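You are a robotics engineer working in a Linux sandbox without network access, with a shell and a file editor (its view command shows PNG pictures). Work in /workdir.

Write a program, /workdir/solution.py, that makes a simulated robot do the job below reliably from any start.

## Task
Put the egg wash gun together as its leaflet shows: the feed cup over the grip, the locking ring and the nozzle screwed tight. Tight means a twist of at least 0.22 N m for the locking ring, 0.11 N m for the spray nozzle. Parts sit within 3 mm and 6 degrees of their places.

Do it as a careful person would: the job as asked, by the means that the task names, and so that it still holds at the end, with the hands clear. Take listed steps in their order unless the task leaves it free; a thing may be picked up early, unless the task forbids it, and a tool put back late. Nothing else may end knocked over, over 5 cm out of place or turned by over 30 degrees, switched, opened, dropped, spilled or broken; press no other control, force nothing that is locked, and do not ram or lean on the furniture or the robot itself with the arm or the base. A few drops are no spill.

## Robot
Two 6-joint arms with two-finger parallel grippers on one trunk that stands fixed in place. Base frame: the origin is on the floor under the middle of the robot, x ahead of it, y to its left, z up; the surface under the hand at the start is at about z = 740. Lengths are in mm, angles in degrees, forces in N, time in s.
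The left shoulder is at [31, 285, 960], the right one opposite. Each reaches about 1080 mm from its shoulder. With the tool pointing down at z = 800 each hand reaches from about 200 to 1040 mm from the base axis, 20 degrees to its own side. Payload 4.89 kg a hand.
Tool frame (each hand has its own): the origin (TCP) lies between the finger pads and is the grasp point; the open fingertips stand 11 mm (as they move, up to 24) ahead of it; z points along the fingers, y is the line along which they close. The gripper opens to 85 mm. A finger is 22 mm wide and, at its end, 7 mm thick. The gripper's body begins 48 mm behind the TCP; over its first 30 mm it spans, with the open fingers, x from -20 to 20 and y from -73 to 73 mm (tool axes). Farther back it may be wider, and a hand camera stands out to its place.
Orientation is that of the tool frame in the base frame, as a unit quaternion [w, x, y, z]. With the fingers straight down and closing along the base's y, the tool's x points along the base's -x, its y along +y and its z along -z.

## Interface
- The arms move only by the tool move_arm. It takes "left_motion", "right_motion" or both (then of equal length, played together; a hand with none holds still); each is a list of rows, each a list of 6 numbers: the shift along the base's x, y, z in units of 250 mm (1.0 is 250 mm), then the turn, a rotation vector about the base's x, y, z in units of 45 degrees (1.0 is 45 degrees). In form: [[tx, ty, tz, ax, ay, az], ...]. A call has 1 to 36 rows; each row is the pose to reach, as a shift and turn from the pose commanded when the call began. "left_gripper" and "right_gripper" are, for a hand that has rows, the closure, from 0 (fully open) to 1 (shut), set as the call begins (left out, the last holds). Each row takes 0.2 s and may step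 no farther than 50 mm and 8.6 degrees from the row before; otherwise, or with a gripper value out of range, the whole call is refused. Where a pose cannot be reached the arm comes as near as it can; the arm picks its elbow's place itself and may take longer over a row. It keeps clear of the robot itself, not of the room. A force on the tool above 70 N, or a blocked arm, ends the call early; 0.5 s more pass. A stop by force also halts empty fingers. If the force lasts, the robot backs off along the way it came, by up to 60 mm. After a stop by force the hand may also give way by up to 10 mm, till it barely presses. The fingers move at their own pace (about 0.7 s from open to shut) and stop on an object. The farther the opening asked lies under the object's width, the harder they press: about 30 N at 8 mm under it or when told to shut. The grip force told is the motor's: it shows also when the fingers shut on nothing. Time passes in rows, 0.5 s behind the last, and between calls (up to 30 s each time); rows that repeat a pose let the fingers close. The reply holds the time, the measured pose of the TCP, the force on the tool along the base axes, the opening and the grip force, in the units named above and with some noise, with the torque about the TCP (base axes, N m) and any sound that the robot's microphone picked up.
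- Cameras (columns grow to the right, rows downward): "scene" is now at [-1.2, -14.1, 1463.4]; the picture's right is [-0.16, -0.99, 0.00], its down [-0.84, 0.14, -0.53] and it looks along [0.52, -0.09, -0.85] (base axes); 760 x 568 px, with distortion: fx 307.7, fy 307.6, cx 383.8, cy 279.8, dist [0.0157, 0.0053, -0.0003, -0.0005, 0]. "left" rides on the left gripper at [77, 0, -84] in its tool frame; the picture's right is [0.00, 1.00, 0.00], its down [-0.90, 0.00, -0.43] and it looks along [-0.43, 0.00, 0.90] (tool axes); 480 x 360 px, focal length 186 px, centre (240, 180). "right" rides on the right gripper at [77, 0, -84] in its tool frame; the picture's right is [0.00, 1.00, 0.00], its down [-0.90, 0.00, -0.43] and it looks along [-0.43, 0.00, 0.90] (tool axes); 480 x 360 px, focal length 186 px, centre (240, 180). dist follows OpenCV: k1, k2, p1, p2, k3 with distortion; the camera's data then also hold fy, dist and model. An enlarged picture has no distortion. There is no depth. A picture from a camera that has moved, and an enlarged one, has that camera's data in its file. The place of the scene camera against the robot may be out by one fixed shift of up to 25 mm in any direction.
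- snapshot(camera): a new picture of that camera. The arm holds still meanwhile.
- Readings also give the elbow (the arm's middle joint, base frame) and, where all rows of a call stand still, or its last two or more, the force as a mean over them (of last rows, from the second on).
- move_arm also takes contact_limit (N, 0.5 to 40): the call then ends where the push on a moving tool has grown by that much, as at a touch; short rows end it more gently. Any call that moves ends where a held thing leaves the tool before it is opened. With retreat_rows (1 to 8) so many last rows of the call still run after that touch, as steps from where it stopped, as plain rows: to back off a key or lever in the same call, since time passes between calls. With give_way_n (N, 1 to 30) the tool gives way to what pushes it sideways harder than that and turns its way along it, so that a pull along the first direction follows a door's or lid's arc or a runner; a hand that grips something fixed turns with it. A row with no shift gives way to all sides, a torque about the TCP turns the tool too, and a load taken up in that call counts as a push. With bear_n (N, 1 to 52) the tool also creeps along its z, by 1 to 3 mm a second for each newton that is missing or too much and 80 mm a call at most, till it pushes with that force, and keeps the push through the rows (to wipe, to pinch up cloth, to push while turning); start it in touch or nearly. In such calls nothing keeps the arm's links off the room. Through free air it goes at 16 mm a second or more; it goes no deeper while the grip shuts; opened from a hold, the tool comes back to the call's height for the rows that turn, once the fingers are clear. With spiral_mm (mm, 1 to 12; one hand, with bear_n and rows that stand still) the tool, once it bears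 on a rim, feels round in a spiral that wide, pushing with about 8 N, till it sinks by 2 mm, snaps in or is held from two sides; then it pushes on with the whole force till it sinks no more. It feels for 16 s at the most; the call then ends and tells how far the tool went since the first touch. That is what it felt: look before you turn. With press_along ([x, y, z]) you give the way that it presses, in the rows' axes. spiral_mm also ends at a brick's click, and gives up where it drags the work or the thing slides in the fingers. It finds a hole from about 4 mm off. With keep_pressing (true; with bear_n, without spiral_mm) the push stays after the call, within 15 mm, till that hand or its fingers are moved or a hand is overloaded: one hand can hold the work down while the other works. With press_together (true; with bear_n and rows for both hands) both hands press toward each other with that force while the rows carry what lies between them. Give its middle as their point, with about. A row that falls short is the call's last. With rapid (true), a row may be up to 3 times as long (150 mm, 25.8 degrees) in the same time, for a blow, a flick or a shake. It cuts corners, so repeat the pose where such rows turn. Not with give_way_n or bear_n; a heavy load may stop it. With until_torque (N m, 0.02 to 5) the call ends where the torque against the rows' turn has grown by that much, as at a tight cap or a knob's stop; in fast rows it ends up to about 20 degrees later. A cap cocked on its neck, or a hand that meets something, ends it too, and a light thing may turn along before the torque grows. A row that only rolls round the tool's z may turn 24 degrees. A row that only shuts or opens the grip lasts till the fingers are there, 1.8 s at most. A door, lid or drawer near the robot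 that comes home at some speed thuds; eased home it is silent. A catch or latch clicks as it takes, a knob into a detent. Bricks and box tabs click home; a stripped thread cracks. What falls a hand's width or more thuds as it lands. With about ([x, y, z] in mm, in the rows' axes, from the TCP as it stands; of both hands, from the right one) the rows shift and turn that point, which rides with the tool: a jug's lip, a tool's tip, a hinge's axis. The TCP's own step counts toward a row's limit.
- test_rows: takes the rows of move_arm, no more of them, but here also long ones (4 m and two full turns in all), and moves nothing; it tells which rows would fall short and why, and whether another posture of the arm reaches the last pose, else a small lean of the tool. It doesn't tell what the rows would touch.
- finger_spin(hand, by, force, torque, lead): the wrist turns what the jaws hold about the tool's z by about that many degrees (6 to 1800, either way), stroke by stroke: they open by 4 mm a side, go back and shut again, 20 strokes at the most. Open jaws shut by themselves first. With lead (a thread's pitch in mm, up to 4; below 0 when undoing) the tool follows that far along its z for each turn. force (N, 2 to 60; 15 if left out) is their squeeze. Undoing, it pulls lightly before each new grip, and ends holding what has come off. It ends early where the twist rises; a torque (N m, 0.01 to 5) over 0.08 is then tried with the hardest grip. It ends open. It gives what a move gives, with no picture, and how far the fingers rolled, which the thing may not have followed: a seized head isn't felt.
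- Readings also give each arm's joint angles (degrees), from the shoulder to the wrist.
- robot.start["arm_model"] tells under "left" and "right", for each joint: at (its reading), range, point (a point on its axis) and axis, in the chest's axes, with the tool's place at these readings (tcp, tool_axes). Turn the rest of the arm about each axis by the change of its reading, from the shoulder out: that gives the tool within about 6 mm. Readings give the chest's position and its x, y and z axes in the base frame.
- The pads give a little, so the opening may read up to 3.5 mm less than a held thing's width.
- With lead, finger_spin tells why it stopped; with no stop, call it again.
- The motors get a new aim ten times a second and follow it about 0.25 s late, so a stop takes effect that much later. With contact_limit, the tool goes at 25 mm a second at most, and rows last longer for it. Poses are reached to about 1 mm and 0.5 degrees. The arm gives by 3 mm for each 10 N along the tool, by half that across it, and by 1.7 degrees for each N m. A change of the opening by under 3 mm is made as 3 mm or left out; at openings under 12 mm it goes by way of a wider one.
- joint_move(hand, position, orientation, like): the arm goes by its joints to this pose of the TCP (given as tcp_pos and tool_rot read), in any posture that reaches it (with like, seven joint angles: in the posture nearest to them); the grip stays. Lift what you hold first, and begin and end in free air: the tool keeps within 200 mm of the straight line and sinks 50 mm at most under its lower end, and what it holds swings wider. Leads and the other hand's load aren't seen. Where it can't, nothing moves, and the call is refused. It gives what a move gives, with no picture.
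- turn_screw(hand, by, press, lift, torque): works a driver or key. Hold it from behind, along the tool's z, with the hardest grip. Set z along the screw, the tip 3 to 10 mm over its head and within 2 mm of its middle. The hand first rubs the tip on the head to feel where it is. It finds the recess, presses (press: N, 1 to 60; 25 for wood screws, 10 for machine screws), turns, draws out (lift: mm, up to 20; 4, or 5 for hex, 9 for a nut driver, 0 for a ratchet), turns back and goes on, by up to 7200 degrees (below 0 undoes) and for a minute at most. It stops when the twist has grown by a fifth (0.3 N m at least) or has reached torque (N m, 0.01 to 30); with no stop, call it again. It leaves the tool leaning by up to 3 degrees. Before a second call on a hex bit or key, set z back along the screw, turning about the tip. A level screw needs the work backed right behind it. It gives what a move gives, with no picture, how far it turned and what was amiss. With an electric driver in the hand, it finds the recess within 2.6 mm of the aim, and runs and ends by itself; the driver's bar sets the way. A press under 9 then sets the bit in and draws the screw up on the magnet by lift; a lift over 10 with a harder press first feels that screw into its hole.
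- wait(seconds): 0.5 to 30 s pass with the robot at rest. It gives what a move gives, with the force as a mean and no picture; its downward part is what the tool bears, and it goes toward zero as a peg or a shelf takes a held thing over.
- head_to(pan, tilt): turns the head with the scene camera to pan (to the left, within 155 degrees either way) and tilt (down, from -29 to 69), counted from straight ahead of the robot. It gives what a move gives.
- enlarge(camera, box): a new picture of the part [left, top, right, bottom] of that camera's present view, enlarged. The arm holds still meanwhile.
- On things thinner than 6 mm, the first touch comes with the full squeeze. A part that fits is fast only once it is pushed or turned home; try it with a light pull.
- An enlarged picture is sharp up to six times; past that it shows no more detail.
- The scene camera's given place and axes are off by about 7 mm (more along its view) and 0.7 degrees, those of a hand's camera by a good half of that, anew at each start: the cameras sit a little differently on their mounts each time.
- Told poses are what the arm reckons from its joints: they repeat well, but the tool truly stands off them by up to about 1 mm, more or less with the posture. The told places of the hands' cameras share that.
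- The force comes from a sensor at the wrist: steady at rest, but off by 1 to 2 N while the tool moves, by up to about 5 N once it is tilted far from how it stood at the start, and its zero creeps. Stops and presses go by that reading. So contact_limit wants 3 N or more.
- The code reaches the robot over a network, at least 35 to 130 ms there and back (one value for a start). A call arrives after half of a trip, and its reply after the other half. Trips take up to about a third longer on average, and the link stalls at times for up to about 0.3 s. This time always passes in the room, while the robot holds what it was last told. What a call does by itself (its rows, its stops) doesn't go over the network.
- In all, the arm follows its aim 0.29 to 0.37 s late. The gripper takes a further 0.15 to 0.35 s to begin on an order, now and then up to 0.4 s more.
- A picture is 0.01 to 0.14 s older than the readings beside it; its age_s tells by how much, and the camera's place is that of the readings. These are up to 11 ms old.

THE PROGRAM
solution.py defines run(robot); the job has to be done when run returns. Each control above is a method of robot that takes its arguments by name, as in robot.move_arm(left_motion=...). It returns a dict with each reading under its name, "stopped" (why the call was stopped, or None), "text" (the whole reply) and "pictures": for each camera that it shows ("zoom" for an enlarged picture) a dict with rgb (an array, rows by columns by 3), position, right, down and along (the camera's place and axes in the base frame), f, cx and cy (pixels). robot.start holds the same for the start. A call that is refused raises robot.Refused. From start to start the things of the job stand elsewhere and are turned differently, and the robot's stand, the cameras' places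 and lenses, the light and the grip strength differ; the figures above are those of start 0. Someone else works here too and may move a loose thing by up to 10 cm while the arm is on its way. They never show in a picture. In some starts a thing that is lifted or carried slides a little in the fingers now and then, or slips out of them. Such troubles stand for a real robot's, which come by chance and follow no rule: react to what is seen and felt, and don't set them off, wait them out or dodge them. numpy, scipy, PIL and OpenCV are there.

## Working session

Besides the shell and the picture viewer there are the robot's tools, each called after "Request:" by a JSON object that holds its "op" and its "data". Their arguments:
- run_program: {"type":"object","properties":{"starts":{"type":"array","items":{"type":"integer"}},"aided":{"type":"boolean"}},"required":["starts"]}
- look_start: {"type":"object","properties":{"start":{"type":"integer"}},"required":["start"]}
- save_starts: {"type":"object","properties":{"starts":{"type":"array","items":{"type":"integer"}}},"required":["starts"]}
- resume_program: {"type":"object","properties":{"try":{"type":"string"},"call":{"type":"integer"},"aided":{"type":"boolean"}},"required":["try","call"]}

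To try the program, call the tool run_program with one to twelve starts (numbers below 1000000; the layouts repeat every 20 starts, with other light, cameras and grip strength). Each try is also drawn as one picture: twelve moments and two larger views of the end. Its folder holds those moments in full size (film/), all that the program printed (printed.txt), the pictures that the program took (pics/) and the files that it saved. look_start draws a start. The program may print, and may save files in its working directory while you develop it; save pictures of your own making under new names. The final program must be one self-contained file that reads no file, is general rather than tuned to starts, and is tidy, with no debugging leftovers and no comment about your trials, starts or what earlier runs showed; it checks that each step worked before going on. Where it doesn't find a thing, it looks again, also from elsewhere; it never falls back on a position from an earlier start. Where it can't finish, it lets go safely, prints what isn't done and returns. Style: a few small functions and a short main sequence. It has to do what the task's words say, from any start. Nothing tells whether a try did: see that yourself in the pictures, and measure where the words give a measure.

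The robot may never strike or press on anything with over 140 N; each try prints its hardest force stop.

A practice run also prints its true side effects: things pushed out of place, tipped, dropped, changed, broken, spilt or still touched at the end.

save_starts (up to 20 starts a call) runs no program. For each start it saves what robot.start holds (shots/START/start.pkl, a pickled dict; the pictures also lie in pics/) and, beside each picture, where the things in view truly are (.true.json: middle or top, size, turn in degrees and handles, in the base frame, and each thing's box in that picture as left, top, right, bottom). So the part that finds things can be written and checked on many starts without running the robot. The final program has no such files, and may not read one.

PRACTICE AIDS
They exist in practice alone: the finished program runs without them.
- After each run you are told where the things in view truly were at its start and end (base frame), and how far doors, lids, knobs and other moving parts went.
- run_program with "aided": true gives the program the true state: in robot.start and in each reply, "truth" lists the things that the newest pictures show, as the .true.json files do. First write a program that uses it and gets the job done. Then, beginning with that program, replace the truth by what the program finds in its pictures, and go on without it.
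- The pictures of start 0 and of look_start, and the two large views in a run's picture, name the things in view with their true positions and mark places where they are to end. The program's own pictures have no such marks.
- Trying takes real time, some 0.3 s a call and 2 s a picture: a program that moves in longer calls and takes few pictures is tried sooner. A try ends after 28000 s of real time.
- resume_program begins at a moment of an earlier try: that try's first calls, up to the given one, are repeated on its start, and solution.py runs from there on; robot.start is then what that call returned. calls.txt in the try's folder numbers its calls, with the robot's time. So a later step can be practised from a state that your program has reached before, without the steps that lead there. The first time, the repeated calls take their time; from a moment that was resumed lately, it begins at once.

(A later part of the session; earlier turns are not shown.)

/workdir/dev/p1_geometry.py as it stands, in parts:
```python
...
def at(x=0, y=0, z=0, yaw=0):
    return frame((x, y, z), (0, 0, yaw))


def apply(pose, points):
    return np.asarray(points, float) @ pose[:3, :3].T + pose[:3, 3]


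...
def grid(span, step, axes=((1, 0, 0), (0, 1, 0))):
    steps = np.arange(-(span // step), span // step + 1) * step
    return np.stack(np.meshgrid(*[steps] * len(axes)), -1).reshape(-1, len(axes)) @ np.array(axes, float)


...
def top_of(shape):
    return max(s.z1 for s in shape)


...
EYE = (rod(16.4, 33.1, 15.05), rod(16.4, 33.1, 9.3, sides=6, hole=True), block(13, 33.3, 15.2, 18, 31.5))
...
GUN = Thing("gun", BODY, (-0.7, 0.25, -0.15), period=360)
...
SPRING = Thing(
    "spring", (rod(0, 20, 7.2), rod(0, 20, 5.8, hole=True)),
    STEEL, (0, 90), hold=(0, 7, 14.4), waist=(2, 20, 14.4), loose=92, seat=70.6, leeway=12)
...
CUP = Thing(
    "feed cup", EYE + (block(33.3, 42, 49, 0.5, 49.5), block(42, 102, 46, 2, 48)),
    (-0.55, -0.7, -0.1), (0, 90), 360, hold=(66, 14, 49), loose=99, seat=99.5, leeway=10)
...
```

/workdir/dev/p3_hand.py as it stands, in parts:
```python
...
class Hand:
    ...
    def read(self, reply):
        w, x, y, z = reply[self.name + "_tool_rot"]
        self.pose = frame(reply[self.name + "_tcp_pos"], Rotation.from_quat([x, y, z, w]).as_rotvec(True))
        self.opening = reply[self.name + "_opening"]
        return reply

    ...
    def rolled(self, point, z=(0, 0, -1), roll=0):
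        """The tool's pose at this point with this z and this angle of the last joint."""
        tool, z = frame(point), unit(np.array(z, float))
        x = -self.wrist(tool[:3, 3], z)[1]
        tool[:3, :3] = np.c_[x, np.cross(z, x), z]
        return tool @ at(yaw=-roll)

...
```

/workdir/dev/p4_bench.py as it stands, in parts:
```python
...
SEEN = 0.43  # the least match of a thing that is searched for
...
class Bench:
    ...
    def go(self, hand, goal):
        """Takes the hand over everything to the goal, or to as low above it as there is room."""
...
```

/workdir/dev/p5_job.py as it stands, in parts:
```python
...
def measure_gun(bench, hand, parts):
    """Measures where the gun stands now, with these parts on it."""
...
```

```bash
cd /workdir/dev; cat p3_hand.py p4_bench.py
```

```text
# ---------------------------------------------------------------- the hands

class Failed(Exception):
    """A step did not work."""


CAMERA = np.array([[0, -0.902, -0.431, 77], [1, 0, 0, 0], [0, -0.431, 0.902, -84], [0, 0, 0, 1]])
WRIST = (block(-20, 20, 80, -100, -48), rod(-200, -98, 38), rod(-300, -200, 50),
         block(-55, -30, 36, -123, -83), block(35, 99, 44, -120, -83))


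def fingertips(opening):
    """How far the fingertips stand ahead of the TCP."""
    return 24.3 - 13.3 * (max(opening - 5, 0) / 80) ** 2.2


def fingers(opening):
    """The shape of the fingers and their links, in the tool frame."""
    tip, side = fingertips(opening), opening / 2
    return tuple(solid for way in (1, -1) for solid in (
        block(-11, 11, 7, tip - 38, tip, way * (side + 3.5)), block(-11, 11, 8, tip - 38, tip - 6, way * (side + 10)),
        block(-17, 17, 30, tip - 62, tip - 40, way * (side + 18)),
        block(-20, 20, 20, -95, tip - 62, way * (55 + opening / 10))))


class Hand:
    """One arm with its gripper and its camera."""

    def __init__(self, robot, name):
        self.robot, self.name = robot, name
        self.side = 1 if name == "left" else -1
        self.shoulder = np.add(robot.start["arm_model"][name]["point"][0], robot.start["chest position"])
        self.mount = np.eye(4)  # the camera's true pose against its told one
        self.load, self.held = None, None  # the part in the fingers, and its pose in the tool frame
        self.asked = 85  # the opening that was asked for
        self.mishaps = 0
        self.read(robot.start)

    def read(self, reply):
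        w, x, y, z = reply[self.name + "_tool_rot"]
        self.pose = frame(reply[self.name + "_tcp_pos"], Rotation.from_quat([x, y, z, w]).as_rotvec(True))
        self.opening = reply[self.name + "_opening"]
        return reply

    def holds(self):
        return self.opening > self.asked + 2

    def wrist(self, point, z):
        """For a tool at this point with this z: the axes of the two joints before the last, and where they meet."""
        out = (point - 242 * z - self.shoulder)[:2]
        across = at(yaw=bearing(out) + self.side * np.degrees(np.arcsin(134 / max(norm(out), 150))))[:3, 1]
        outward = unit(np.cross(z, across))
        return across, outward, point - 242 * z - 100 * outward

    def roll(self, tool):
        """The angle of the last joint."""
        outward = self.wrist(tool[:3, 3], tool[:3, 2])[1]
        return np.degrees(np.arctan2(np.cross(outward, tool[:3, 0]) @ tool[:3, 2], -outward @ tool[:3, 0]))

    def rolled(self, point, z=(0, 0, -1), roll=0):
        """The tool's pose at this point with this z and this angle of the last joint."""
        tool, z = frame(point), unit(np.array(z, float))
        x = -self.wrist(tool[:3, 3], z)[1]
        tool[:3, :3] = np.c_[x, np.cross(z, x), z]
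        return tool @ at(yaw=-roll)

    def reaches(self, tool):
        across, _, joint = self.wrist(tool[:3, 3], tool[:3, 2])
        out, up = np.cross(joint - self.shoulder, across)[2], (joint - self.shoulder)[2]
        from_other = norm((apply(tool, (0, 0, -242)) - self.shoulder * (1, -1, 1))[:2])
        return (out > 90 and np.hypot(out, up) < 795 and from_other > 330
                and abs(across @ tool[:3, 2]) < 0.85 and abs(self.roll(tool)) < 171)

    def gap(self, tool, opening, points):
        """How far the hand at this pose stays from the points and from the table."""
        across, _, joint = self.wrist(tool[:3, 3], tool[:3, 2])
        housings = joint + np.outer((0, 127), self.side * across)
        return min(distance(WRIST + fingers(opening), apply(inv(tool), points)).min(),
                   distance(self.load.shape, apply(inv(tool @ self.held), points)).min() if self.load else np.inf,
                   norm(points[::5, None] - housings, axis=2).min() - 70,
                   apply(tool, rims_of(WRIST))[:, 2].min() - TABLE - 5, joint[2] - TABLE - 80)

    def path(self, start, goal, step=40):
        """Poses along a straight line, with the last joint kept within its range."""
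        ends = [np.r_[tool[:3, 3], tool[:3, 2], self.roll(tool)] for tool in (start, goal)]

        def line(n):
            return [self.rolled(s[:3], s[3:6], s[6]) for s in np.linspace(*ends, n + 1)]

        rough = line(10)
        turn = max(norm(turn_of(b @ inv(a))) for a, b in zip(rough, rough[1:])) * 10
        return line(int(max(norm(goal[:3, 3] - start[:3, 3]) / step, turn / 7.5)) + 1)[1:]

    def play(self, poses, **options):
        """Plays the poses; returns why the arm stopped, if it did."""
        for first in range(0, len(poses), 20):
            batch = poses[first:first + 20] + [poses[first:first + 20][-1]] * 2
            rows = [[*(p - self.pose)[:3, 3] / 250, *turn_of(p @ inv(self.pose)) / 45] for p in batch]
            try:
                reply = self.read(self.robot.move_arm(**{self.name + "_motion": np.array(rows).tolist()}, **options))
            except self.robot.Refused as refusal:
                raise Failed(f"a move was refused: {refusal}") from refusal
            if norm((self.pose - batch[-1])[:3, 3]) > 3 and not reply["stopped"]: note("   off", self.name, self.pose, batch[-1], "roll", self.roll(batch[-1]), len(batch))  # dev
            if reply["stopped"] or norm((self.pose - batch[-1])[:3, 3]) > 15:
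                return reply["stopped"] or "the arm fell short"
        return None

    def move(self, *goals, step=40):
        poses = [self.pose]
        for goal in goals:
            if np.abs(goal - poses[-1]).max() > 1e-3:
                poses += self.path(poses[-1], goal, step) + [goal]
        stopped = self.play(poses[1:])
        if stopped:
            raise Failed(stopped)

    def feel(self, goal, step=5):
        """Goes slowly to the goal, or until it touches something."""
        return self.play(self.path(self.pose, goal, step), contact_limit=6)

    def wiggle_down(self, force):
        """Presses down, feeling round for a way past an edge."""
        self.play([self.pose], bear_n=force, spiral_mm=3, press_along=[0, 0, -1])

    def rise(self, height, step=15):
        self.move(at(z=height) @ self.pose, step=step)

    def travel(self, goal, height):
        """Up to this height, across, and down to the goal."""
        corners = [self.within_reach(lifted(end, height)) for end in (self.pose, goal)]
        self.move(*corners, goal, step=20 if self.load else 40)

    def grip(self, opening):
        self.asked = float(np.clip(opening, 0, 85))
        self.play([self.pose], **{self.name + "_gripper": 1 - self.asked / 85})

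    def look(self, point, size):
        """An enlarged picture whose height spans about this size around the point."""
        q = apply(inv(self.pose @ CAMERA @ self.mount), point)
        half = np.array([4, 3]) * np.clip(round(186 * size / q[2] / 6), 10, 60)
        middle = np.clip(np.round((240, 180) + 186 * q[:2] / q[2]), half, (480, 360) - half)
        reply = self.robot.enlarge(camera=self.name, box=[int(v) for v in (*middle - half, *middle + half)])
        view = View(reply["pictures"]["zoom"], self.mount)
        view.hand = [(fingers(self.opening), self.pose)]
        view.tool = self.pose  # dev
        if self.load:
            view.hand.append((self.load.shape, self.pose @ self.held))
        return view

    def calibrate(self, gun):
        """Finds how the camera sits on the hand from several views of the gun's mouth."""
        mouth, sights = apply(gun, (0, 0, 92)), []
        for roll, height, back in ((0, 200, -30), (-70, 200, -70), (-70, 70, 0), (-25, 70, -30), (25, 70, 0),
                                   (70, 70, -30), (70, 150, -70), (35, 200, 10)):
            self.move(self.within_reach(self.rolled(mouth + (0, 0, height), roll=roll) @ at(back)))
            view = self.look(mouth, 80)
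            poses = [frame(unit(view.eye - mouth) * depth) @ gun for depth in range(-18, 19, 3)]
            pose = refine(view, MOUTH, search(view, MOUTH, poses, grid(18, 0.8), 0.8), (5, 5, 5, 0, 0, 3))
            note("cal", self.name, match(view, MOUTH, pose), pose)  # dev
            if match(view, MOUTH, pose) > 0.6:
                sights.append((view.told, apply(inv(view.pose) @ pose, (0, 0, 92))))

        def errors(x):
            pairs = [(apply(inv(told @ frame(x[:3], x[3:6])), (*x[6:], mouth[2])), seen) for told, seen in sights]
            misses = [(*(e[:2] - s[:2] * e[2] / s[2]), 0.3 * (e[2] - s[2])) for e, s in pairs]
            return np.r_[np.ravel(misses), 0.2 * x[3:6]]

        best = least_squares(errors, np.r_[np.zeros(6), mouth[:2]], loss="cauchy", f_scale=0.3)
        note("mount", best.x, np.abs(best.fun).max())  # dev
        if np.sum(norm(best.fun[:-3].reshape(-1, 3), axis=1) < 0.6) < 6:
            raise Failed("the views of the gun's mouth did not agree")
        self.mount = frame(best.x[:3], best.x[3:6])

    def within_reach(self, tool):
        """The pose, or the nearest one that the arm reaches on the line to its shoulder."""
        way = np.r_[unit((tool[:3, 3] - self.shoulder)[:2]), 0]
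        for shift in sorted(range(-300, 200, 10), key=abs):
            if self.reaches(frame(way * shift) @ tool):
                return frame(way * shift) @ tool
        raise Failed("a place is out of reach")


# ---------------------------------------------------------------- finding things

HIGH = TABLE + 330  # from this height on a hand clears everything
RASTER = np.array([(x, y, TABLE) for y, way in ((300, 1), (100, -1), (-100, 1), (-300, -1))
                   for x in (280, 440, 600, 760)[::way]])
SEEN = 0.43  # the least match of a thing that is searched for
THERE = 0.3  # the least match of a thing whose place is known


def attempt(step, tries, mend):
    """Tries the step so many times, and mends things in between."""
    for count in range(1, tries + 1):
        try:
            if count > 1:
                mend()
            return step(count > 1)
        except Failed:
            note("FAILED", sys.exc_info()[1])  # dev
            if count == tries:
                raise


def find_leaflet(view):
    """The pose of the leaflet in the head camera's picture, or None."""
    poses = [resting(LEAFLET, *stances(LEAFLET), yaw=yaw) for yaw in range(-60, 70, 4)]
    score, pose = best_of(spot(view, view.tones(1200), LEAFLET, poses))
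    note("leaflet", score)  # dev
    if score < 0.45:
        return None
    middle = apply(pose, middle_of(LEAFLET.shape))
    poses = [frame(unit(view.eye - middle) * depth) @ spun(pose, middle, yaw)
             for yaw in range(-10, 11, 2) for depth in range(-30, 31, 15)]
    pose = refine(view, LEAFLET.shape, search(view, LEAFLET.shape, poses, grid(28, 4), 5), (20, 20, 20, 0, 0, 5))
    return frame(view.ground(view.pixels(pose[:3, 3]), TABLE) - pose[:3, 3]) @ pose


class Bench:
    """The two hands, and what is known of the things on the table."""

    def __init__(self, robot):
        self.robot = robot
        self.hands = Hand(robot, "left"), Hand(robot, "right")
        self.busy = self.hands[0]  # the hand that last took a part
        self.places = {}  # the poses of the things on the table
        self.built = {}  # the heights of the parts on the gun
        self.unsure = {}  # the height of a part that may be on the gun
        self.upset = set()  # the parts that may have been tipped over
        self.spots = []  # points that are known to be on the table
        self.misses = Counter()  # how many times in a row each thing was not found

    def shape_of(self, thing):
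        return gun_with(self.built) if thing is GUN else thing.shape

    def model_of(self, thing):
        """The shape to look for: the gun's mouth shows until the barrel covers it."""
        return self.shape_of(thing) if BARREL in self.built else thing.shape

    def stances_of(self, thing):
        return stances(thing) if thing in self.upset else stances(thing)[:1]

    def least_match(self, thing):
        """A part that is not yet in its place spoils the gun's match."""
        return THERE if thing is GUN and self.unsure else SEEN

    def known(self, *but):
        """Shape and pose of all that is on the table, but for these things."""
        places = {thing: pose for thing, pose in self.places.items() if thing not in but}
        return [(self.shape_of(thing), pose) for thing, pose in places.items()] + [
            (part.shape, places[GUN] @ at(z=height)) for part, height in self.unsure.items() if GUN in places]

    def cloud(self, *but):
        return np.vstack([apply(pose, bulk_of(shape)) for shape, pose in self.known(*but)] + [(0, 0, 0)])

    def vacant(self, points, *but):
        return all(distance(shape, apply(inv(pose), points)).min() > 4 for shape, pose in self.known(*but))

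    def in_sight(self, tool, point, *but):
        return self.vacant(np.linspace(point, (tool @ CAMERA)[:3, 3], 40), *but)

    def free_spot(self, part):
        cloud = self.cloud(part)[:, :2]
        return max(self.spots, key=lambda spot: min(norm(cloud - spot, axis=1).min(), 160) - norm(spot - (480, 0)) / 10)

    def hand_for(self, point):
        return max(self.hands, key=lambda hand: (hand.load is not None, hand.side * point[1]))

    def park(self, hand):
        rest = tool_at((330, hand.side * 620, HIGH + 30), 0)
        if norm(hand.pose - rest) > 10:
            hand.travel(rest, rest[2, 3])

    def go(self, hand, goal):
        """Takes the hand over everything to the goal, or to as low above it as there is room."""
        self.park(self.hands[hand is self.hands[0]])
        cloud = self.cloud()

        def lowest(poses_at, height):
            while height < HIGH + 30 and any(hand.gap(pose, hand.opening, cloud) < 12 for pose in poses_at(height)):
                height += 20
            return height

        goal = lifted(goal, lowest(lambda z: [lifted(goal, z)], goal[2, 3]))
        above = lifted(goal, TABLE + top_of(self.shape_of(GUN)) + 35)
        least = max(above[2, 3], hand.pose[2, 3])
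        hand.travel(above, lowest(lambda z: hand.path(lifted(hand.pose, z), lifted(goal, z)), least))
        if above[2, 3] > goal[2, 3] and hand.feel(goal):
            raise Failed("the hand met something on its way down")

    def overview(self, point, size, hand=None):
        hand = hand or self.hand_for(point)
        self.go(hand, hand.within_reach(hand.rolled((*point[:2], HIGH))))
        return hand.look(point, size)

    def close_view(self, thing, point, yaw=None):
        """A picture of the point from above; with a yaw, one that looks aslant in about that direction."""
        hand, size = self.hand_for(point), size_of(self.model_of(thing)) + 60
        over = (*point[:2], np.clip(TABLE + size, TABLE + 150, HIGH))
        roll, back = (0, 0) if yaw is None else (hand.roll(tool_at(over, yaw)), 70)
        tools = [hand.within_reach(hand.rolled(over, roll=np.clip(wrap(roll + turn), -160, 160)) @ at(back))
                 for turn in (0, 40, -40, 80, -80, 130, -130)]
        self.go(hand, max(tools, key=lambda tool: self.in_sight(tool, point, thing)))
        return hand.look(point, size)

    def survey(self):
        """Finds the leaflet and the gun, calibrates the hands' cameras, and finds the parts."""
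        for hand in self.hands:
            self.park(hand)
        for pan, tilt in ((0, 48), (15, 42), (-15, 54)):
            self.robot.head_to(pan=pan, tilt=tilt)
            box = [0, 0, *self.robot.start["pictures"]["scene"]["rgb"].shape[1::-1]]
            view = View(self.robot.enlarge(camera="scene", box=box)["pictures"]["zoom"])
            leaflet = find_leaflet(view)
            if leaflet is not None:
                self.places[LEAFLET] = leaflet
                break
        guns = spot(view, view.tones(600, self.known()), GUN, rests(GUN, *stances(GUN)))
        note("scene leaflet", leaflet, truth(LEAFLET), "gun", [(round(g[0], 2), fmt(g[1])) for g in guns])  # dev
        if leaflet is not None:
            self.confirm(LEAFLET, leaflet, 60)
        if guns:
            self.places[GUN] = best_of(guns)[1]
        self.find_gun(moved=True)
        for hand in self.hands:
            attempt(lambda again: self.calibrate(hand), 3, self.find_gun)
        self.sweep(PARTS, RASTER)
        middles = [apply(pose, middle_of(shape))[:2] for shape, pose in self.known(LEAFLET)]
        self.spots = [share * a + (1 - share) * b for a, b in permutations(middles, 2) for share in (0.5, 0.8)]

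    def calibrate(self, hand):
        self.overview(apply(self.places[GUN], (0, 0, 92)), 300, hand)
        hand.calibrate(self.places[GUN])

    def find_gun(self, moved=False):
        if not self.find(GUN, moved):
            raise Failed("the gun was not found")

    def find(self, thing, moved=False):
        """Looks for the thing where it last was, then around there, then everywhere, and tells whether it found it."""
        last = self.places.pop(thing, None)
        if last is not None and (moved or not self.confirm(thing, last)):
            self.sweep([thing], [apply(last, middle_of(thing.shape))], 360)
        if thing not in self.places and self.misses[thing] < 4:
            self.sweep([thing], RASTER + self.misses[thing] % 2 * np.array([50, 70, 0]))
        self.misses[thing] = 0 if thing in self.places else self.misses[thing] + 1
        if self.misses[thing] == 1:
            self.upset.add(thing)
            self.review()
        return thing in self.places

    def review(self):
        """Forgets the parts that are no longer where they were: a missing thing may lie in their place."""
        for part in PARTS:
            if part in self.places and not self.confirm(part, self.places.pop(part)):
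                self.upset.add(part)

    def sweep(self, things, points, size=260):
        """Looks for the things around these points."""
        candidates, tried = [], []
        for point in points:
            view = self.overview(point, size)
            tones = view.tones(200, self.known() + view.hand)
            candidates += [(score, thing, pose) for thing in things for stance in self.stances_of(thing)
                           for score, pose in spot(view, tones, thing, rests(thing, stance))]
            keep("sweep", things[0], view, self.places)  # dev
        for score, thing, pose in sorted(candidates, key=lambda candidate: -candidate[0]):
            middle = apply(pose, middle_of(thing.shape))
            new = all(other is not thing or norm(point - middle) > 8 for other, point in tried)
            likely = score > 0.12 and self.vacant(middle) and len(tried) < 2 * len(things) + 6
            if thing not in self.places and new and likely:
                tried.append((thing, middle))
                note("candidate", thing, score, tilt_of(pose))  # dev
                with suppress(Failed):
                    self.confirm(thing, pose)

    def confirm(self, thing, pose, span=14):
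        """Takes a close look whether the thing is at about this pose, and notes where it is."""
        shape = self.model_of(thing)
        if len(self.stances_of(thing)) == 1 and not lies(pose):
            view = self.close_view(thing, apply(pose, middle_of(shape)))
            turn = {15: 0, 60: 30}.get(thing.period, 15)
            score, pose = fit(view, shape, pose, span, turn, self.known(thing) + view.hand)
            shot("confirm " + thing.name, view, shape, pose); keep("confirm", thing, view, pose)  # dev
        else:
            score, pose = self.identify(thing, pose)
        note("confirm", thing, score, pose, truth(thing))  # dev
        found = score > self.least_match(thing) and self.vacant(apply(pose, middle_of(shape)), thing)
        if found:
            self.places[thing] = pose
        return found

    def identify(self, part, pose):
        """Tells from three views which way up and which way round a part rests near this pose: (match, pose)."""
        def fitted(view, pose, span, turn):
            turn *= lies(pose) or part.period > 15
            return fit(view, part.shape, pose, span, turn, self.known(part) + view.hand)

        views, fits, heading = [], [], None
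        for _ in range(3):
            point = apply(pose, middle_of(part.shape))
            views.append(self.close_view(part, point, heading))
            fits += [fitted(views[-1], resting(part, stance, point, yaw), 18, 30) for stance in self.stances_of(part)
                     for yaw in range(0, 360 if lies(stance) else part.period, 60)]
            pose = best_of(fits)[1]
            heading = bearing(pose[:2, 2]) if heading is None else heading + 180
        guesses = sorted(fits, key=lambda guess: -guess[0])[:8]
        verdicts = [[fitted(view, pose, 4, 3) for view in views] for _, pose in guesses]
        for v in verdicts: note("  guess %.0f %.0f" % (tilt_of(v[0][1]), bearing(v[0][1][:2, 2])), *[f[0] for f in v])  # dev
        for v in views: keep("id%d" % views.index(v), part, v, pose); shot("id%d" % views.index(v), v, part.shape, pose)  # dev
        score, pose = best_of((np.mean([score for score, _ in verdict]), best_of(verdict)[1]) for verdict in verdicts)
        if part is CUP:  # only its scale tells its top from its underside
            note("ink", [[round(float(ink(view, p)), 3) for view in views] for p in (pose, pose @ cup_rolled(180))])  # dev
            pose = max(pose, pose @ cup_rolled(180), key=lambda pose: sum(ink(view, pose) for view in views))
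        return score, pose
```

```bash
cd /workdir/dev; cat p5_job.py; cat ../build.sh; cat dbg.py
```

```text
# ---------------------------------------------------------------- planning

Grasp = namedtuple("Grasp", [
    "tool",  # the tool's pose in the part's frame
    "width",  # between the fingers
    "flaw",
    "askew",  # whether the part may turn as the fingers close
], defaults=(0, False))
Move = namedtuple("Move", "merit hand grasp goal")


def pinches(place, width, leans):
    """Grasps from above with the fingertips at this place; leaning fingers hold with their lower corner."""
    return [Grasp(place @ pitched(180 + lean) @ at(6 * np.sign(lean), 0, -fingertips(width)), width) for lean in leans]


def grasps(part, pose):
    """The ways to hold a part at this pose so that it can be turned towards upright."""
    if part is CUP or not lies(pose):
        x, z, width = part.hold
        foot = np.eye(4) if tilt_of(pose) < 90 else at(z=top_of(part.shape)) @ pitched(180)
        places = [foot @ at(x, 0, z, yaw) for yaw in (range(30, 360, 60) if part is BARREL else range(0, 360, 15))]
        if part is CUP:
            places = [cup_rolled(angle) @ at(x, 0, z) for angle in range(0, 360, 90)]
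        return [way for place in places for way in pinches(place, width, (0, 25, -25, 45, -45))]
    (low, high, width), ways = part.waist, []
    for angle in (50, 60, 70, 80, 90):  # between the fingers and the part's axis
        lean, sine, cosine = tilt_of(pose) - angle, np.sin(np.radians(angle)), np.cos(np.radians(angle))
        room = apply(pose, (0, 0, low + 11))[2] - TABLE
        depth = min(6.5, (room - 11 * abs(np.sin(np.radians(lean)))) / np.cos(np.radians(lean)))
        z = low + 11 * sine + depth * cosine
        first = z - min(depth / max(cosine, 1e-3), 11 / sine)  # from here on the pads cover the axis
        place = inv(pose) @ at(*apply(pose, (0, 0, z)), bearing(pose[:2, 2]))
        tool = place @ pitched(180 + lean) @ at(z=depth - fingertips(width))
        ways += [Grasp(tool @ at(yaw=yaw), width, 2 * (6.5 - depth)) for yaw in (0, 180) if first < high - 4]
    return ways


def plain_grasps(part, pose):
    """The ways to hold a round part that lies, at its middle and from any side."""
    (x, y, z), ways = apply(pose, middle_of(part.shape)), []
    for yaw in range(0, 360, 15) if lies(pose) and part is not CUP else ():
        place = inv(pose) @ at(x, y, max(TABLE + 2, z - 8), bearing(pose[:2, 2]) + yaw)
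        points = np.abs(apply(inv(place), bulk_of(part.shape)))
        width = 2 * points[points[:, 0] < 11, 1].max()
        ways += [way._replace(flaw=abs(wrap(4 * yaw)) / 15, askew=yaw % 90 > 0)
                 for way in pinches(place, width, (0, 20, -20, 35, -35)) if width < 60]
    return ways


def merit(hand, tool, opening, cloud, close=None):
    """How good a pose is for the hand, or -inf; the points in close may come very near."""
    if tilt_of(tool) < 88 or not hand.reaches(tool) or not hand.reaches(at(z=100) @ tool):
        return -np.inf
    room = min(25, hand.gap(tool, opening, cloud), np.inf if close is None else 4 + 4 * hand.gap(tool, opening, close))
    ease = hand.side * tool[1, 3] / 100 - abs(hand.roll(tool)) / 30 + tilt_of(tool) / 2 - 2 * hand.mishaps
    return room + ease if room > 3 else -np.inf


def best_moves(bench, part, pose, ways, goals_of):
    """Some moves by these grasps to their goals, the best first."""
    others, around = bench.cloud(part), bench.cloud(part, GUN)
    gun = apply(bench.places[GUN], bulk_of(bench.shape_of(GUN)))
    middle, moves = apply(pose, middle_of(part.shape)), []
    for hand in bench.hands:
        picks = [(merit(hand, pose @ way.tool, way.width + 20, others) - way.flaw
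                  + 15 * bench.in_sight(at(z=75) @ pose @ way.tool, middle, part), way) for way in ways]
        enough = len(moves) + 100
        for first, way in sorted(picks, key=lambda pick: -pick[0]):
            if first > -np.inf and len(moves) < enough:
                puts = [(merit(hand, goal @ way.tool, way.width + 14, around, gun), goal) for goal in goals_of(way)]
                moves += [Move(first + second, hand, way, goal) for second, goal in puts if second > -np.inf]
    return sorted(moves, key=lambda move: -move.merit)


def moves_aside(bench, part, pose, gain, axis=np.eye(4)):
    """Moves to a free spot of the table, that bring this z axis of the part by this angle nearer to upright."""
    def goals_of(way):
        poses = [frame(turn=angle * (pose @ way.tool)[:3, 1]) @ pose for angle in {gain, -gain}]
        return [settled(part, at(yaw=yaw) @ turned, spot) for turned in poses for yaw in range(0, 360, 30)
                if abs(tilt_of(pose @ axis) - tilt_of(turned @ axis) - gain) < 2]

    spot = bench.free_spot(part)
    return best_moves(bench, part, pose, grasps(part, pose) + plain_grasps(part, pose), goals_of)


def moves_on(bench, part, pose):
    """Moves to the gun. A part that has rolled over, or whose flats are unsure, is first turned on the table."""
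    if part is CUP and tilt_of(pose) > 45 and lies(pose @ pitched(-90)):
        return moves_aside(bench, part, pose, 90, pitched(-90))  # onto its bottom
    if tilt_of(pose) > 135:
        return moves_aside(bench, part, pose, 90)
    if lies(pose) and part in (BARREL, RING):
        return moves_aside(bench, part, pose, tilt_of(pose))
    goals = [bench.places[GUN] @ at(z=part.loose, yaw=yaw) for yaw in range(0, 360, part.period)]
    return best_moves(bench, part, pose, grasps(part, pose), lambda way: goals)


def next_move(bench, part):
    """The best move towards the gun, or else one to a place from where there is such a move."""
    moves = moves_on(bench, part, bench.places[part])
    if moves:
        return moves[0]
    moves = moves_aside(bench, part, bench.places[part], 0)
    if not moves:
        raise Failed(f"no hand can take the {part.name}")
    return next((move for move in moves[:40] if moves_on(bench, part, move.goal)), moves[0])


# ---------------------------------------------------------------- handling

def pick(bench, part, move):
    hand, (tool, width, _, askew), pose = move.hand, move.grasp, bench.places[part]
    note("pick", part, move.merit, hand.name, "tilt %.0f roll %.0f" % (180 - tilt_of(pose @ tool), hand.roll(pose @ tool)), "width", width, "put tilt %.0f roll %.0f" % (180 - tilt_of(move.goal @ tool), hand.roll(move.goal @ tool)))  # dev
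    bench.busy = hand
    hand.grip(width + 20)
    bench.go(hand, at(z=75) @ pose @ tool)
    view = hand.look(apply(pose, middle_of(part.shape)), size_of(part.shape) + 25)
    score, pose = fit(view, part.shape, pose, 6, 3 * (part.period > 15 or lies(pose)), bench.known(part) + view.hand)
    note("hover", part, score, pose, truth(part)); shot("hover", view, part.shape, pose); keep("hover", part, view, pose)  # dev
    if score < (THERE if lies(pose) else SEEN):
        raise Failed(f"the {part.name} was no longer there")
    bench.upset.add(part)
    bench.places[part] = pose
    hand.move(at(z=75) @ pose @ tool)
    if hand.feel(pose @ tool) and (hand.pose - pose @ tool)[2, 3] > 2:
        raise Failed(f"the fingers met something on their way to the {part.name}")
    hand.grip((part.hold[2] if askew else width) - (4 if part is SPRING else 9))
    note("gripped", hand.opening, LAST[0][hand.name + "_grip_force"], (hand.pose - pose @ tool)[:3, 3])  # dev
    hand.load, hand.held = part, inv(hand.pose) @ pose
    hand.held[1, 3] = inv(tool)[1, 3]
    try:
        if not (hand.holds() if askew else -2.7 < hand.opening - width < (3.3 if lies(pose) else 1.7)):
            raise Failed(f"the fingers did not close on the {part.name}")
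        hand.rise(12, step=4)
        if not askew and check_load(hand) > 4:
            raise Failed(f"the {part.name} did not come up with the fingers")
    except Failed:
        hand.feel(pose @ tool, 2)
        release(hand)
        raise
    del bench.places[part]
    hand.rise(50)


def check_load(hand, around=()):
    """Makes sure that the part is in the fingers, follows it if it has slid, and returns by how much.

    After a touch, the things around it are given: they may hide it, and only its height is measured.
    The cup always shows well; a push on its eye makes it pivot between the fingers.
    """
    part, shape = hand.load, hand.load.shape
    view = hand.look(apply(hand.pose @ hand.held, middle_of(shape)), size_of(shape) + 30)
    hidden = [(fingers(hand.opening) + fingers(hand.opening - 2.4), hand.pose), *around]  # the pads' edges don't count
    expected, axes = hand.pose @ hand.held, at(yaw=bearing(hand.pose[:2, 1]) - 90)

    def fitted(start):
        slack = (0, 0, 2, 0, 0, 0) if around and part is not CUP else (2, 1, 2, 0, 3, 0)
        pose = refine(view, shape, start, slack, hidden, axes)
        return match(view, shape, pose, hidden), pose

    score, pose = fitted(expected)
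    if score < SEEN:
        slid = best_of(fitted(frame(shift) @ expected) for shift in grid(10 + size_of(shape) / 7, 2, [(0, 0, 1)]))
        score, pose = slid if slid[0] > score + 0.15 else (score, pose)
    if part is CUP:
        starts = [hand.pose @ pitched(angle) @ hand.held for angle in range(-8, 37, 2)]
        start = search(view, shape, starts, grid(5, 1, axes[:3, [0, 2]].T), 1, hidden)
        score, pose = best_of([(score, pose), fitted(start)])
    slide = apply(pose, middle_of(shape)) - apply(expected, middle_of(shape))
    across = norm(np.cross(slide, unit(pose[:3, 3] - view.eye)))  # the depth is the least sure
    note("load", part, score, hand.opening, slide, "x%.1f t%.1f" % (across, turn_of(inv(hand.pose) @ pose @ inv(hand.held))[1]), "exp", expected, truth(part)); shot("load", view, shape, pose, hidden); keep("load", part, view, expected)  # dev
    seen = score > THERE - 0.05
    if not hand.holds() or not (seen or around):
        raise Failed(f"the {part.name} slipped in the fingers")
    slight = across < 1.5 and norm(slide) < 4.5 and norm(turn_of(pose @ inv(expected))) < 2.5
    if not seen or slight and part is not CUP:
        return 0
    note("adopted")  # dev
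    hand.held = inv(hand.pose) @ pose
    return norm(slide)


def release(hand):
    hand.grip(hand.opening + 15)
    hand.load = None
    hand.rise(70)


def set_down(bench, hand, pose):
    part, tool = hand.load, pose @ inv(hand.held)
    bench.go(hand, at(z=80) @ tool)
    hand.feel(at(z=-2) @ tool, 3)
    bench.places[part] = pose
    release(hand)


def measure_gun(bench, hand, parts):
    """Measures where the gun stands now, with these parts on it."""
    gun, shape = bench.places[GUN], gun_with(parts if BARREL in parts else {})
    view = hand.look(apply(gun, (10, 0, top_of(shape) - 25)), 120)
    score, gun = fit(view, shape, gun, 8, 24, view.hand, gun[:3, 3])
    note("gun", score, gun, truth(GUN)); shot("gun", view, shape, gun, view.hand); keep("gun", GUN, view, gun)  # dev
    if score < bench.least_match(GUN) - 0.05:
        raise Failed("the gun was not seen where it had been")
    bench.places[GUN] = gun
    return view


def insert(bench, hand, yaw):
    """Lowers the hand's load onto the gun at this yaw, and tells whether it has come to its place."""
    part, top = hand.load, top_of(bench.shape_of(GUN))

    def tool(height):
        return bench.places[GUN] @ at(z=height, yaw=yaw) @ inv(hand.held)

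    def excess():
        return (hand.pose @ hand.held)[2, 3] - TABLE - part.loose

    def home(touches):
        return excess() < part.leeway and (part is SPRING or bool(touches) and excess() > -4)

    above = tool(top + 35)
    bench.go(hand, hand.rolled(above[:3, 3], roll=hand.roll(above)) @ at(-25, 40))
    measure_gun(bench, hand, bench.built)
    bench.go(hand, tool(top + 35))
    check_load(hand)
    hand.move(tool(top + 35), tool(top + 14))
    hand.move(tool(top + 6))
    for _ in range(3):
        touches = hand.feel(at(z=-6 - excess()) @ hand.pose)
        note("down", str(touches)[:40], excess(), truth(part))  # dev
        if part is CUP or not home(touches):
            check_load(hand, bench.known())
        if tilt_of(hand.pose @ hand.held) > 8:
            break
        if touches and excess() > part.leeway:
            hand.wiggle_down(8)
            if part is CUP:
                check_load(hand, bench.known())
            note("spiral", excess(), LAST[0][hand.name + "_ft_force"], hand.pose @ hand.held, truth(part))  # dev
        if home(touches):
            return hand.holds()
    return False


def put_on(bench, move):
    hand, yaw = move.hand, yaw_of(inv(bench.places[GUN]) @ move.goal)
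    for offset in (0, 3, -3):
        if insert(bench, hand, yaw + offset):
            release(hand)
            return
        hand.rise(50, step=5)
    raise Failed(f"the {hand.load.name} did not go onto the gun")


def reach_round(bench, part, tool, width):
    """Lowers the open fingers to this pose around a part on the gun."""
    hand = bench.busy
    bench.unsure = {part: part.loose}
    hand.grip(width + 14)
    bench.go(hand, at(z=60) @ tool)
    if hand.feel(tool):
        raise Failed(f"the fingers met something on their way to the {part.name}")


def press_cup_home(bench):
    """Pushes the cup down by its eye, which can jam on the barrel while the bottle is held."""
    hand, gun, eye = bench.busy, bench.places[GUN], EYE[0]
    point = apply(gun, (0, 0, CUP.seat + eye.z0 + 4 + fingertips(2 * eye.r0)))
    tool = min((tool_at(point, yaw_of(gun) + turn) for turn in (0, 180)), key=lambda tool: abs(hand.roll(tool)))
    reach_round(bench, CUP, tool, 2 * eye.r0)
    hand.grip(2 * eye.r0 - 9)
    hand.wiggle_down(22)
    note("pressed", hand.opening, (hand.pose - tool)[:3, 3], truth(CUP))  # dev
    release(hand)


def sits(bench, part, height):
    """Whether the part is on the gun at this height. If it sits too high, its place is noted."""
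    hand, shape = bench.busy, part.shape
    shifts, least = grid(16, 0.5, [(0, 0, 1)]) + (0, 0, 8), SEEN
    if part is SPRING:  # its outline is much like that of the mouth around it
        shifts, least = grid(1.5, 0.5, np.eye(3)), 0.58
    bench.unsure = {part: height}
    for roll in (0, 90, -90):
        over = hand.rolled(apply(bench.places[GUN], (0, 0, height + top_of(shape) + 70)), roll=roll)
        bench.go(hand, over @ at(-25))
        view = measure_gun(bench, hand, {**bench.built, part: height})
        gun = bench.places[GUN]
        hidden = [*view.hand, (BODY, gun), *((other.shape, gun @ at(z=z)) for other, z in bench.built.items())]
        pose = search(view, shape, [gun @ at(z=height)], shifts, 0.8, hidden)
        pose = refine(view, shape, pose, (0.3, 0.3, 2, 0, 0, 2 * (part.period > 15)), hidden)
        seen, excess = match(view, shape, pose, hidden) > least, pose[2, 3] - TABLE - height
        note("sits", part, match(view, shape, pose, hidden), excess, pose, truth(part)); shot("sits", view, shape, pose, hidden); keep("sits", part, view, pose)  # dev
        if seen and abs(excess) < (4 if part is SPRING else 2.5):
            bench.unsure = {}
            bench.places.pop(part, None)
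            return True
        if seen and excess > 0:
            bench.places[part] = pose
    return False


def screw(bench, part):
    """Runs the part down its thread until it is tight."""
    def spin(angle, torque):
        reply = bench.robot.finger_spin(hand=hand.name, by=angle, force=25, torque=torque, lead=part.pitch)
        note("spin", reply[hand.name + "_joint angles"][-1])  # dev
        return hand.read(reply)["stopped"]

    hand, (_, z, width) = bench.busy, part.hold
    tool = hand.rolled(apply(bench.places[GUN], (0, 0, part.loose + z + fingertips(width))))
    reach_round(bench, part, tool, width)
    torque = max(part.twist, 0.16)  # well above the sensor's noise
    stopped = spin(900, torque) or spin(900, torque) or spin(360, torque)
    tight = "torque asked for" in str(stopped)
    if tight:
        spin(8, part.twist + 0.13)  # a margin, over a short way only, since the gun may turn along
    hand.rise(70)
    if not (tight and sits(bench, part, part.seat)):
        raise Failed(f"the {part.name} did not come tight")


def let_go(bench):
    """Puts what the hand still holds down on a free spot."""
    hand = bench.busy
    if hand.load and hand.holds():
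        spot = bench.free_spot(hand.load)
        set_down(bench, hand, settled(hand.load, hand.rolled((*spot, TABLE)) @ hand.held, spot))
    hand.load = None
    hand.grip(60)


def recover(bench):
    """After a step that went wrong: lifts the hand, looks for the gun again, and frees the hand."""
    hand = bench.busy
    hand.mishaps += 1
    if hand.pose[2, 3] < HIGH - 60:
        hand.rise(60, step=8)
    if not hand.holds():
        let_go(bench)
    bench.find_gun()
    let_go(bench)


def mount(bench, part, again):
    """Takes the part from where it is and puts it on the gun."""
    height = part.loose if part.twist else part.seat
    if (again or part not in bench.places) and not bench.find(part) and sits(bench, part, height):
        return
    for _ in range(5):
        if part not in bench.places:
            raise Failed(f"the {part.name} was not found")
        bench.unsure = {}
        move = next_move(bench, part)
        pick(bench, part, move)
        if np.allclose(move.goal[:2, 3], bench.places[GUN][:2, 3]):
            put_on(bench, move)
            break
        set_down(bench, move.hand, move.goal)
        bench.find(part)
    else:
        raise Failed(f"the {part.name} could not be turned the right way")
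    if part is CUP:
        press_cup_home(bench)
    if not sits(bench, part, height):
        bench.places.pop(part, None)
        raise Failed(f"the {part.name} does not sit on the gun")


def fasten(bench, part):
    """Puts the part on the gun, and screws it tight if it has a thread."""
    attempt(lambda again: mount(bench, part, again), 10, lambda: recover(bench))
    if part.twist:
        attempt(lambda again: screw(bench, part), 3, lambda: recover(bench))
    bench.built[part] = part.seat
    if part is RING:  # the gun may have turned along, and the cup needs its yaw
        bench.find_gun()


def run(robot):
    robot = Spy(robot)  # dev
    bench = Bench(robot)
    robot.bench = bench  # dev
    try:
        bench.survey()
        for part in PARTS:
            fasten(bench, part)
    except (Failed, robot.Refused) as error:
        print(f"Not done ({error}):", ", ".join(part.name for part in PARTS if part not in bench.built))
        with suppress(Failed):
            let_go(bench)
    for hand in bench.hands:
        with suppress(Failed):
            bench.park(hand)
    for t in (GUN,) + PARTS: note("end", t, truth(t))  # dev
# usage: build.sh [drops per run] [parts, as a python list] [seed]
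cd /workdir/dev
cat p1_geometry.py p2_vision.py p3_hand.py p4_bench.py p5_job.py dbg.py > ../solution.py
echo "DROPS=(${1:-0},${2:-range(7)}); SEED=${3:-0}" >> ../solution.py
cd ..; python3 -c "import solution"


# ---------------------------------------------------------------- DEV ONLY
import pickle, time, os, sys
np.set_printoptions(precision=2, suppress=True, linewidth=200)
def draw(v,shape,T,others=(),sc=1,im=None,col=(255,255,0)):
    if im is None: im=cv2.resize(np.ascontiguousarray(v.rgb[...,::-1]),None,fx=sc,fy=sc,interpolation=cv2.INTER_CUBIC)
    p,_=outline(shape,T,v.eye,max(.6,4/v.scale(T[:3,3])),others)
    for u in (v.pixels(apply(T,p))+.5)*sc-.5:
        if abs(u).max()<1e4: cv2.circle(im,(int(u[0]*8),int(u[1]*8)),5,col,-1,cv2.LINE_AA,3)
    return im
def fmt(T): return '%s %s'%(T[:3,3],turn_of(T))
DROPS=(0,range(7)); SEED=0
TRUTH={}; CALLS=[0]; LOG=[None]; LAST=[None]
def note(*a):
    def f(x):
        if isinstance(x,np.ndarray) and x.shape==(4,4): return fmt(x)
        if isinstance(x,(float,np.floating)): return '%.2f'%x
        if isinstance(x,Thing): return x.name
        return str(x)
    s='#%d '%CALLS[0]+' '.join(map(f,a))
    if LOG[0]: LOG[0].write(s+'\n'); LOG[0].flush()
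    else: print(s)
def shot(tag,v,shape,T,others=()):
    if LOG[0]:
        cv2.imwrite('o%03d_%s.jpg'%(CALLS[0],tag.replace(' ','_')),draw(v,shape,T,others))
NAMES=dict(zip([p.name for p in PARTS]+['gun'],['gun piston','piston spring','pump barrel','locking ring','feed cup','swirl valve','spray nozzle','spray gun body']))
def true_pose(T,name):
    t=T[NAMES.get(name,name)]; x,y,z=t['centre']
    if name=='gun': return at(x,y,TABLE,t['yaw'])@at(-60)
    if name=='leaflet': return at(x,y,TABLE,t['yaw']+90)@at(-96)@pitched(30)
    if 'cup' in name: return at(x,y,t['foot_top_z'][0],t['yaw'])@at(-44.7)
    if t['tilt']==90: return at(x,y,z,t['yaw'])@pitched(90)@at(z=-18)
    return at(x,y,t['foot_top_z'][0],t['yaw'])
def truth(thing):
    n=NAMES.get(thing.name,thing.name)
    return 'T:%s t%s'%(fmt(true_pose(TRUTH,thing.name)),TRUTH[n]['tilt']) if n in TRUTH else ''
class Spy:
    def __init__(s,robot):
        s.r=robot; s.start=robot.start; s.Refused=robot.Refused; s.see(robot.start); LOG[0]=open('log.txt','w')
        s.rng=np.random.default_rng(int(abs(sum(robot.start.get('pictures',{}).get('scene',{'position':[1]})['position'])*100))+SEED)
        s.todo={}
        for i in s.rng.permutation(DROPS[1])[:DROPS[0]]: s.todo[PARTS[i].name]=int(s.rng.choice([1,1,2,2,2]))
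        note('todo',s.todo)
    def see(s,r):
        for t in r.get('truth') or []:
            if t['name']!='leaflet' or abs(t['centre'][1])<400: TRUTH[t['name']]=t
        return r
    def due(s,k):
        b=s.__dict__.get('bench')
        if not b or 'contact_limit' in k or 'bear_n' in k: return False
        h=b.busy; rows=k.get(h.name+'_motion')
        if not h.load or not rows or h.load.name not in s.todo or h.load in b.places or norm(rows[-1][:3])*250<40: return False
        s.todo[h.load.name]-=1
        if s.todo[h.load.name]>0: return False
        del s.todo[h.load.name]; return True
    def drop(s,k):
        h=s.bench.busy; key=h.name+'_motion'; rows=k[key]; m=int(s.rng.integers(min(3,len(rows)-3),min(14,len(rows)-2)))
        note('INJECT',h.load,'row',m,'of',len(rows))
        s.see(s.r.move_arm(**{key:rows[:m]}))
        R=lambda row: Rotation.from_rotvec(np.array(row[3:])*45,degrees=True)
        more=[[*np.subtract(q[:3],rows[m-1][:3]),*(R(q)*R(rows[m-1]).inv()).as_rotvec(True)/45] for q in rows[m:m+5]]
        s.r.move_arm(**{key:np.array(more).tolist(),h.name+'_gripper':max(0,1-(h.opening+6)/85)})
        r=s.see(s.r.move_arm(**{key:[[0]*6]*2,h.name+'_gripper':1-h.asked/85})); CALLS[0]+=3
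        return dict(r,stopped='the held thing left the tool')
    def __getattr__(s,n):
        def f(**k):
            if n=='move_arm' and s.due(k): return s.drop(k)
            r=s.see(getattr(s.r,n)(**k)); CALLS[0]+=1; LAST[0]=r
            extra=[l for l in r['text'].split('\n') if not l.startswith(('left','right','time','chest','head'))]
            if n not in('enlarge','snapshot') and (extra or r['stopped']): note('   ',n,r['stopped'],extra)
            return r
        return f
def keep(tag,thing,v,pose):
    if LOG[0]:
        d=dict(v.__dict__,image=None,hand=[(tuple(map(tuple,s)),p) for s,p in v.hand])
        if isinstance(pose,dict): pose={t.name:p for t,p in pose.items()}
        pickle.dump((tag,thing.name,d,pose,dict(TRUTH)),open('k%03d_%s.pkl'%(CALLS[0],tag),'wb'))
```

```bash
cd /workdir/dev; cp -r /workdir/dev /tmp/dev_backup_0355 2>/dev/null; python3 - <<'EOF'
s=open('p5_job.py').read()
old='''def press_cup_home(bench):
    """Pushes the cup down by its eye, which can jam on the barrel while the bottle is held."""
    hand, gun, eye = bench.busy, bench.places[GUN], EYE[0]
'''
new='''def inspect(bench, part, height, roll=0):
    """Looks down on the gun with the part on it at about this height."""
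    hand = bench.busy
    bench.unsure = {part: height}
    over = hand.rolled(apply(bench.places[GUN], (0, 0, height + top_of(part.shape) + 70)), roll=roll)
    bench.go(hand, over @ at(-25))
    return measure_gun(bench, hand, {**bench.built, part: height})


def press_cup_home(bench):
    """Pushes the cup down by its eye, which can jam on the barrel while the bottle is held."""
    inspect(bench, CUP, CUP.seat)
    hand, gun, eye = bench.busy, bench.places[GUN], EYE[0]
'''
assert old in s
s=s.replace(old,new)
old='''    hand, shape = bench.busy, part.shape
    shifts, least = grid(16, 0.5, [(0, 0, 1)]) + (0, 0, 8), SEEN
    if part is SPRING:  # its outline is much like that of the mouth around it
        shifts, least = grid(1.5, 0.5, np.eye(3)), 0.58
    bench.unsure = {part: height}
    for roll in (0, 90, -90):
        over = hand.rolled(apply(bench.places[GUN], (0, 0, height + top_of(shape) + 70)), roll=roll)
        bench.go(hand, over @ at(-25))
        view = measure_gun(bench, hand, {**bench.built, part: height})
        gun = bench.places[GUN]
'''
new='''    shape, shifts, least = part.shape, grid(16, 0.5, [(0, 0, 1)]) + (0, 0, 8), SEEN
    if part is SPRING:  # its outline is much like that of the mouth around it
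        shifts, least = grid(1.5, 0.5, np.eye(3)), 0.58
    for roll in (0, 90, -90):
        view = inspect(bench, part, height, roll)
        gun = bench.places[GUN]
'''
assert old in s
s=s.replace(old,new)
open('p5_job.py','w').write(s)
EOF
cd ..; sh build.sh; cat turns.py; cat lg.sh; cat chk.sh
```

```text
import glob,re,sys
for d in sorted(glob.glob('runs/'+sys.argv[1]+'*')):
    try: L=open(d+'/log.txt').read().split('\n')
    except: continue
    rel={}; g=0
    for l in L:
        m=re.match(r'#\d+ gun .*T:\[.*\] \[.* (-?[\d.]+)\] t',l)
        if m: g=float(m.group(1))
        m=re.match(r'#\d+ sits (locking ring|spray nozzle) .*T:\[.* ([\d.]+) *\] \[.* (-?[\d.]+)\] t',l)
        if m: rel.setdefault(m.group(1),[]).append((float(m.group(2)),float(m.group(3))-g))
    print(d[5:],*['%s %d'%(k[-4:],1080+(v[-2][1]-v[-1][1]+180)%360-180) for k,v in rel.items() if len(v)>1])
# usage: lg.sh rundir [first call] [width]
awk -v f=${2:-0} '{n=substr($1,2)+0; if(n>=f) print}' runs/$1/log.txt | grep -v " cal \|force on the tool changed\| end " | sed -E 's/ +/ /g; s/\[ /[/g; s/ \]/]/g; s/\[-?0\. -?0\. /[/g; s/\. / /g; s/\.\]/]/g; s/ \["stopped.*//; s/([1-9][0-9]*\.[0-9])[0-9]/\1/g' | sed -E 's/ 740\]/]/g' | cut -c1-${3:-170}
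# usage: chk.sh runprefix
for d in runs/$1*; do echo "== $d"; grep "FAILED\| off \|adopted\|spiral " $d/log.txt | sed -E 's/ +/ /g' | cut -c1-130; done
```

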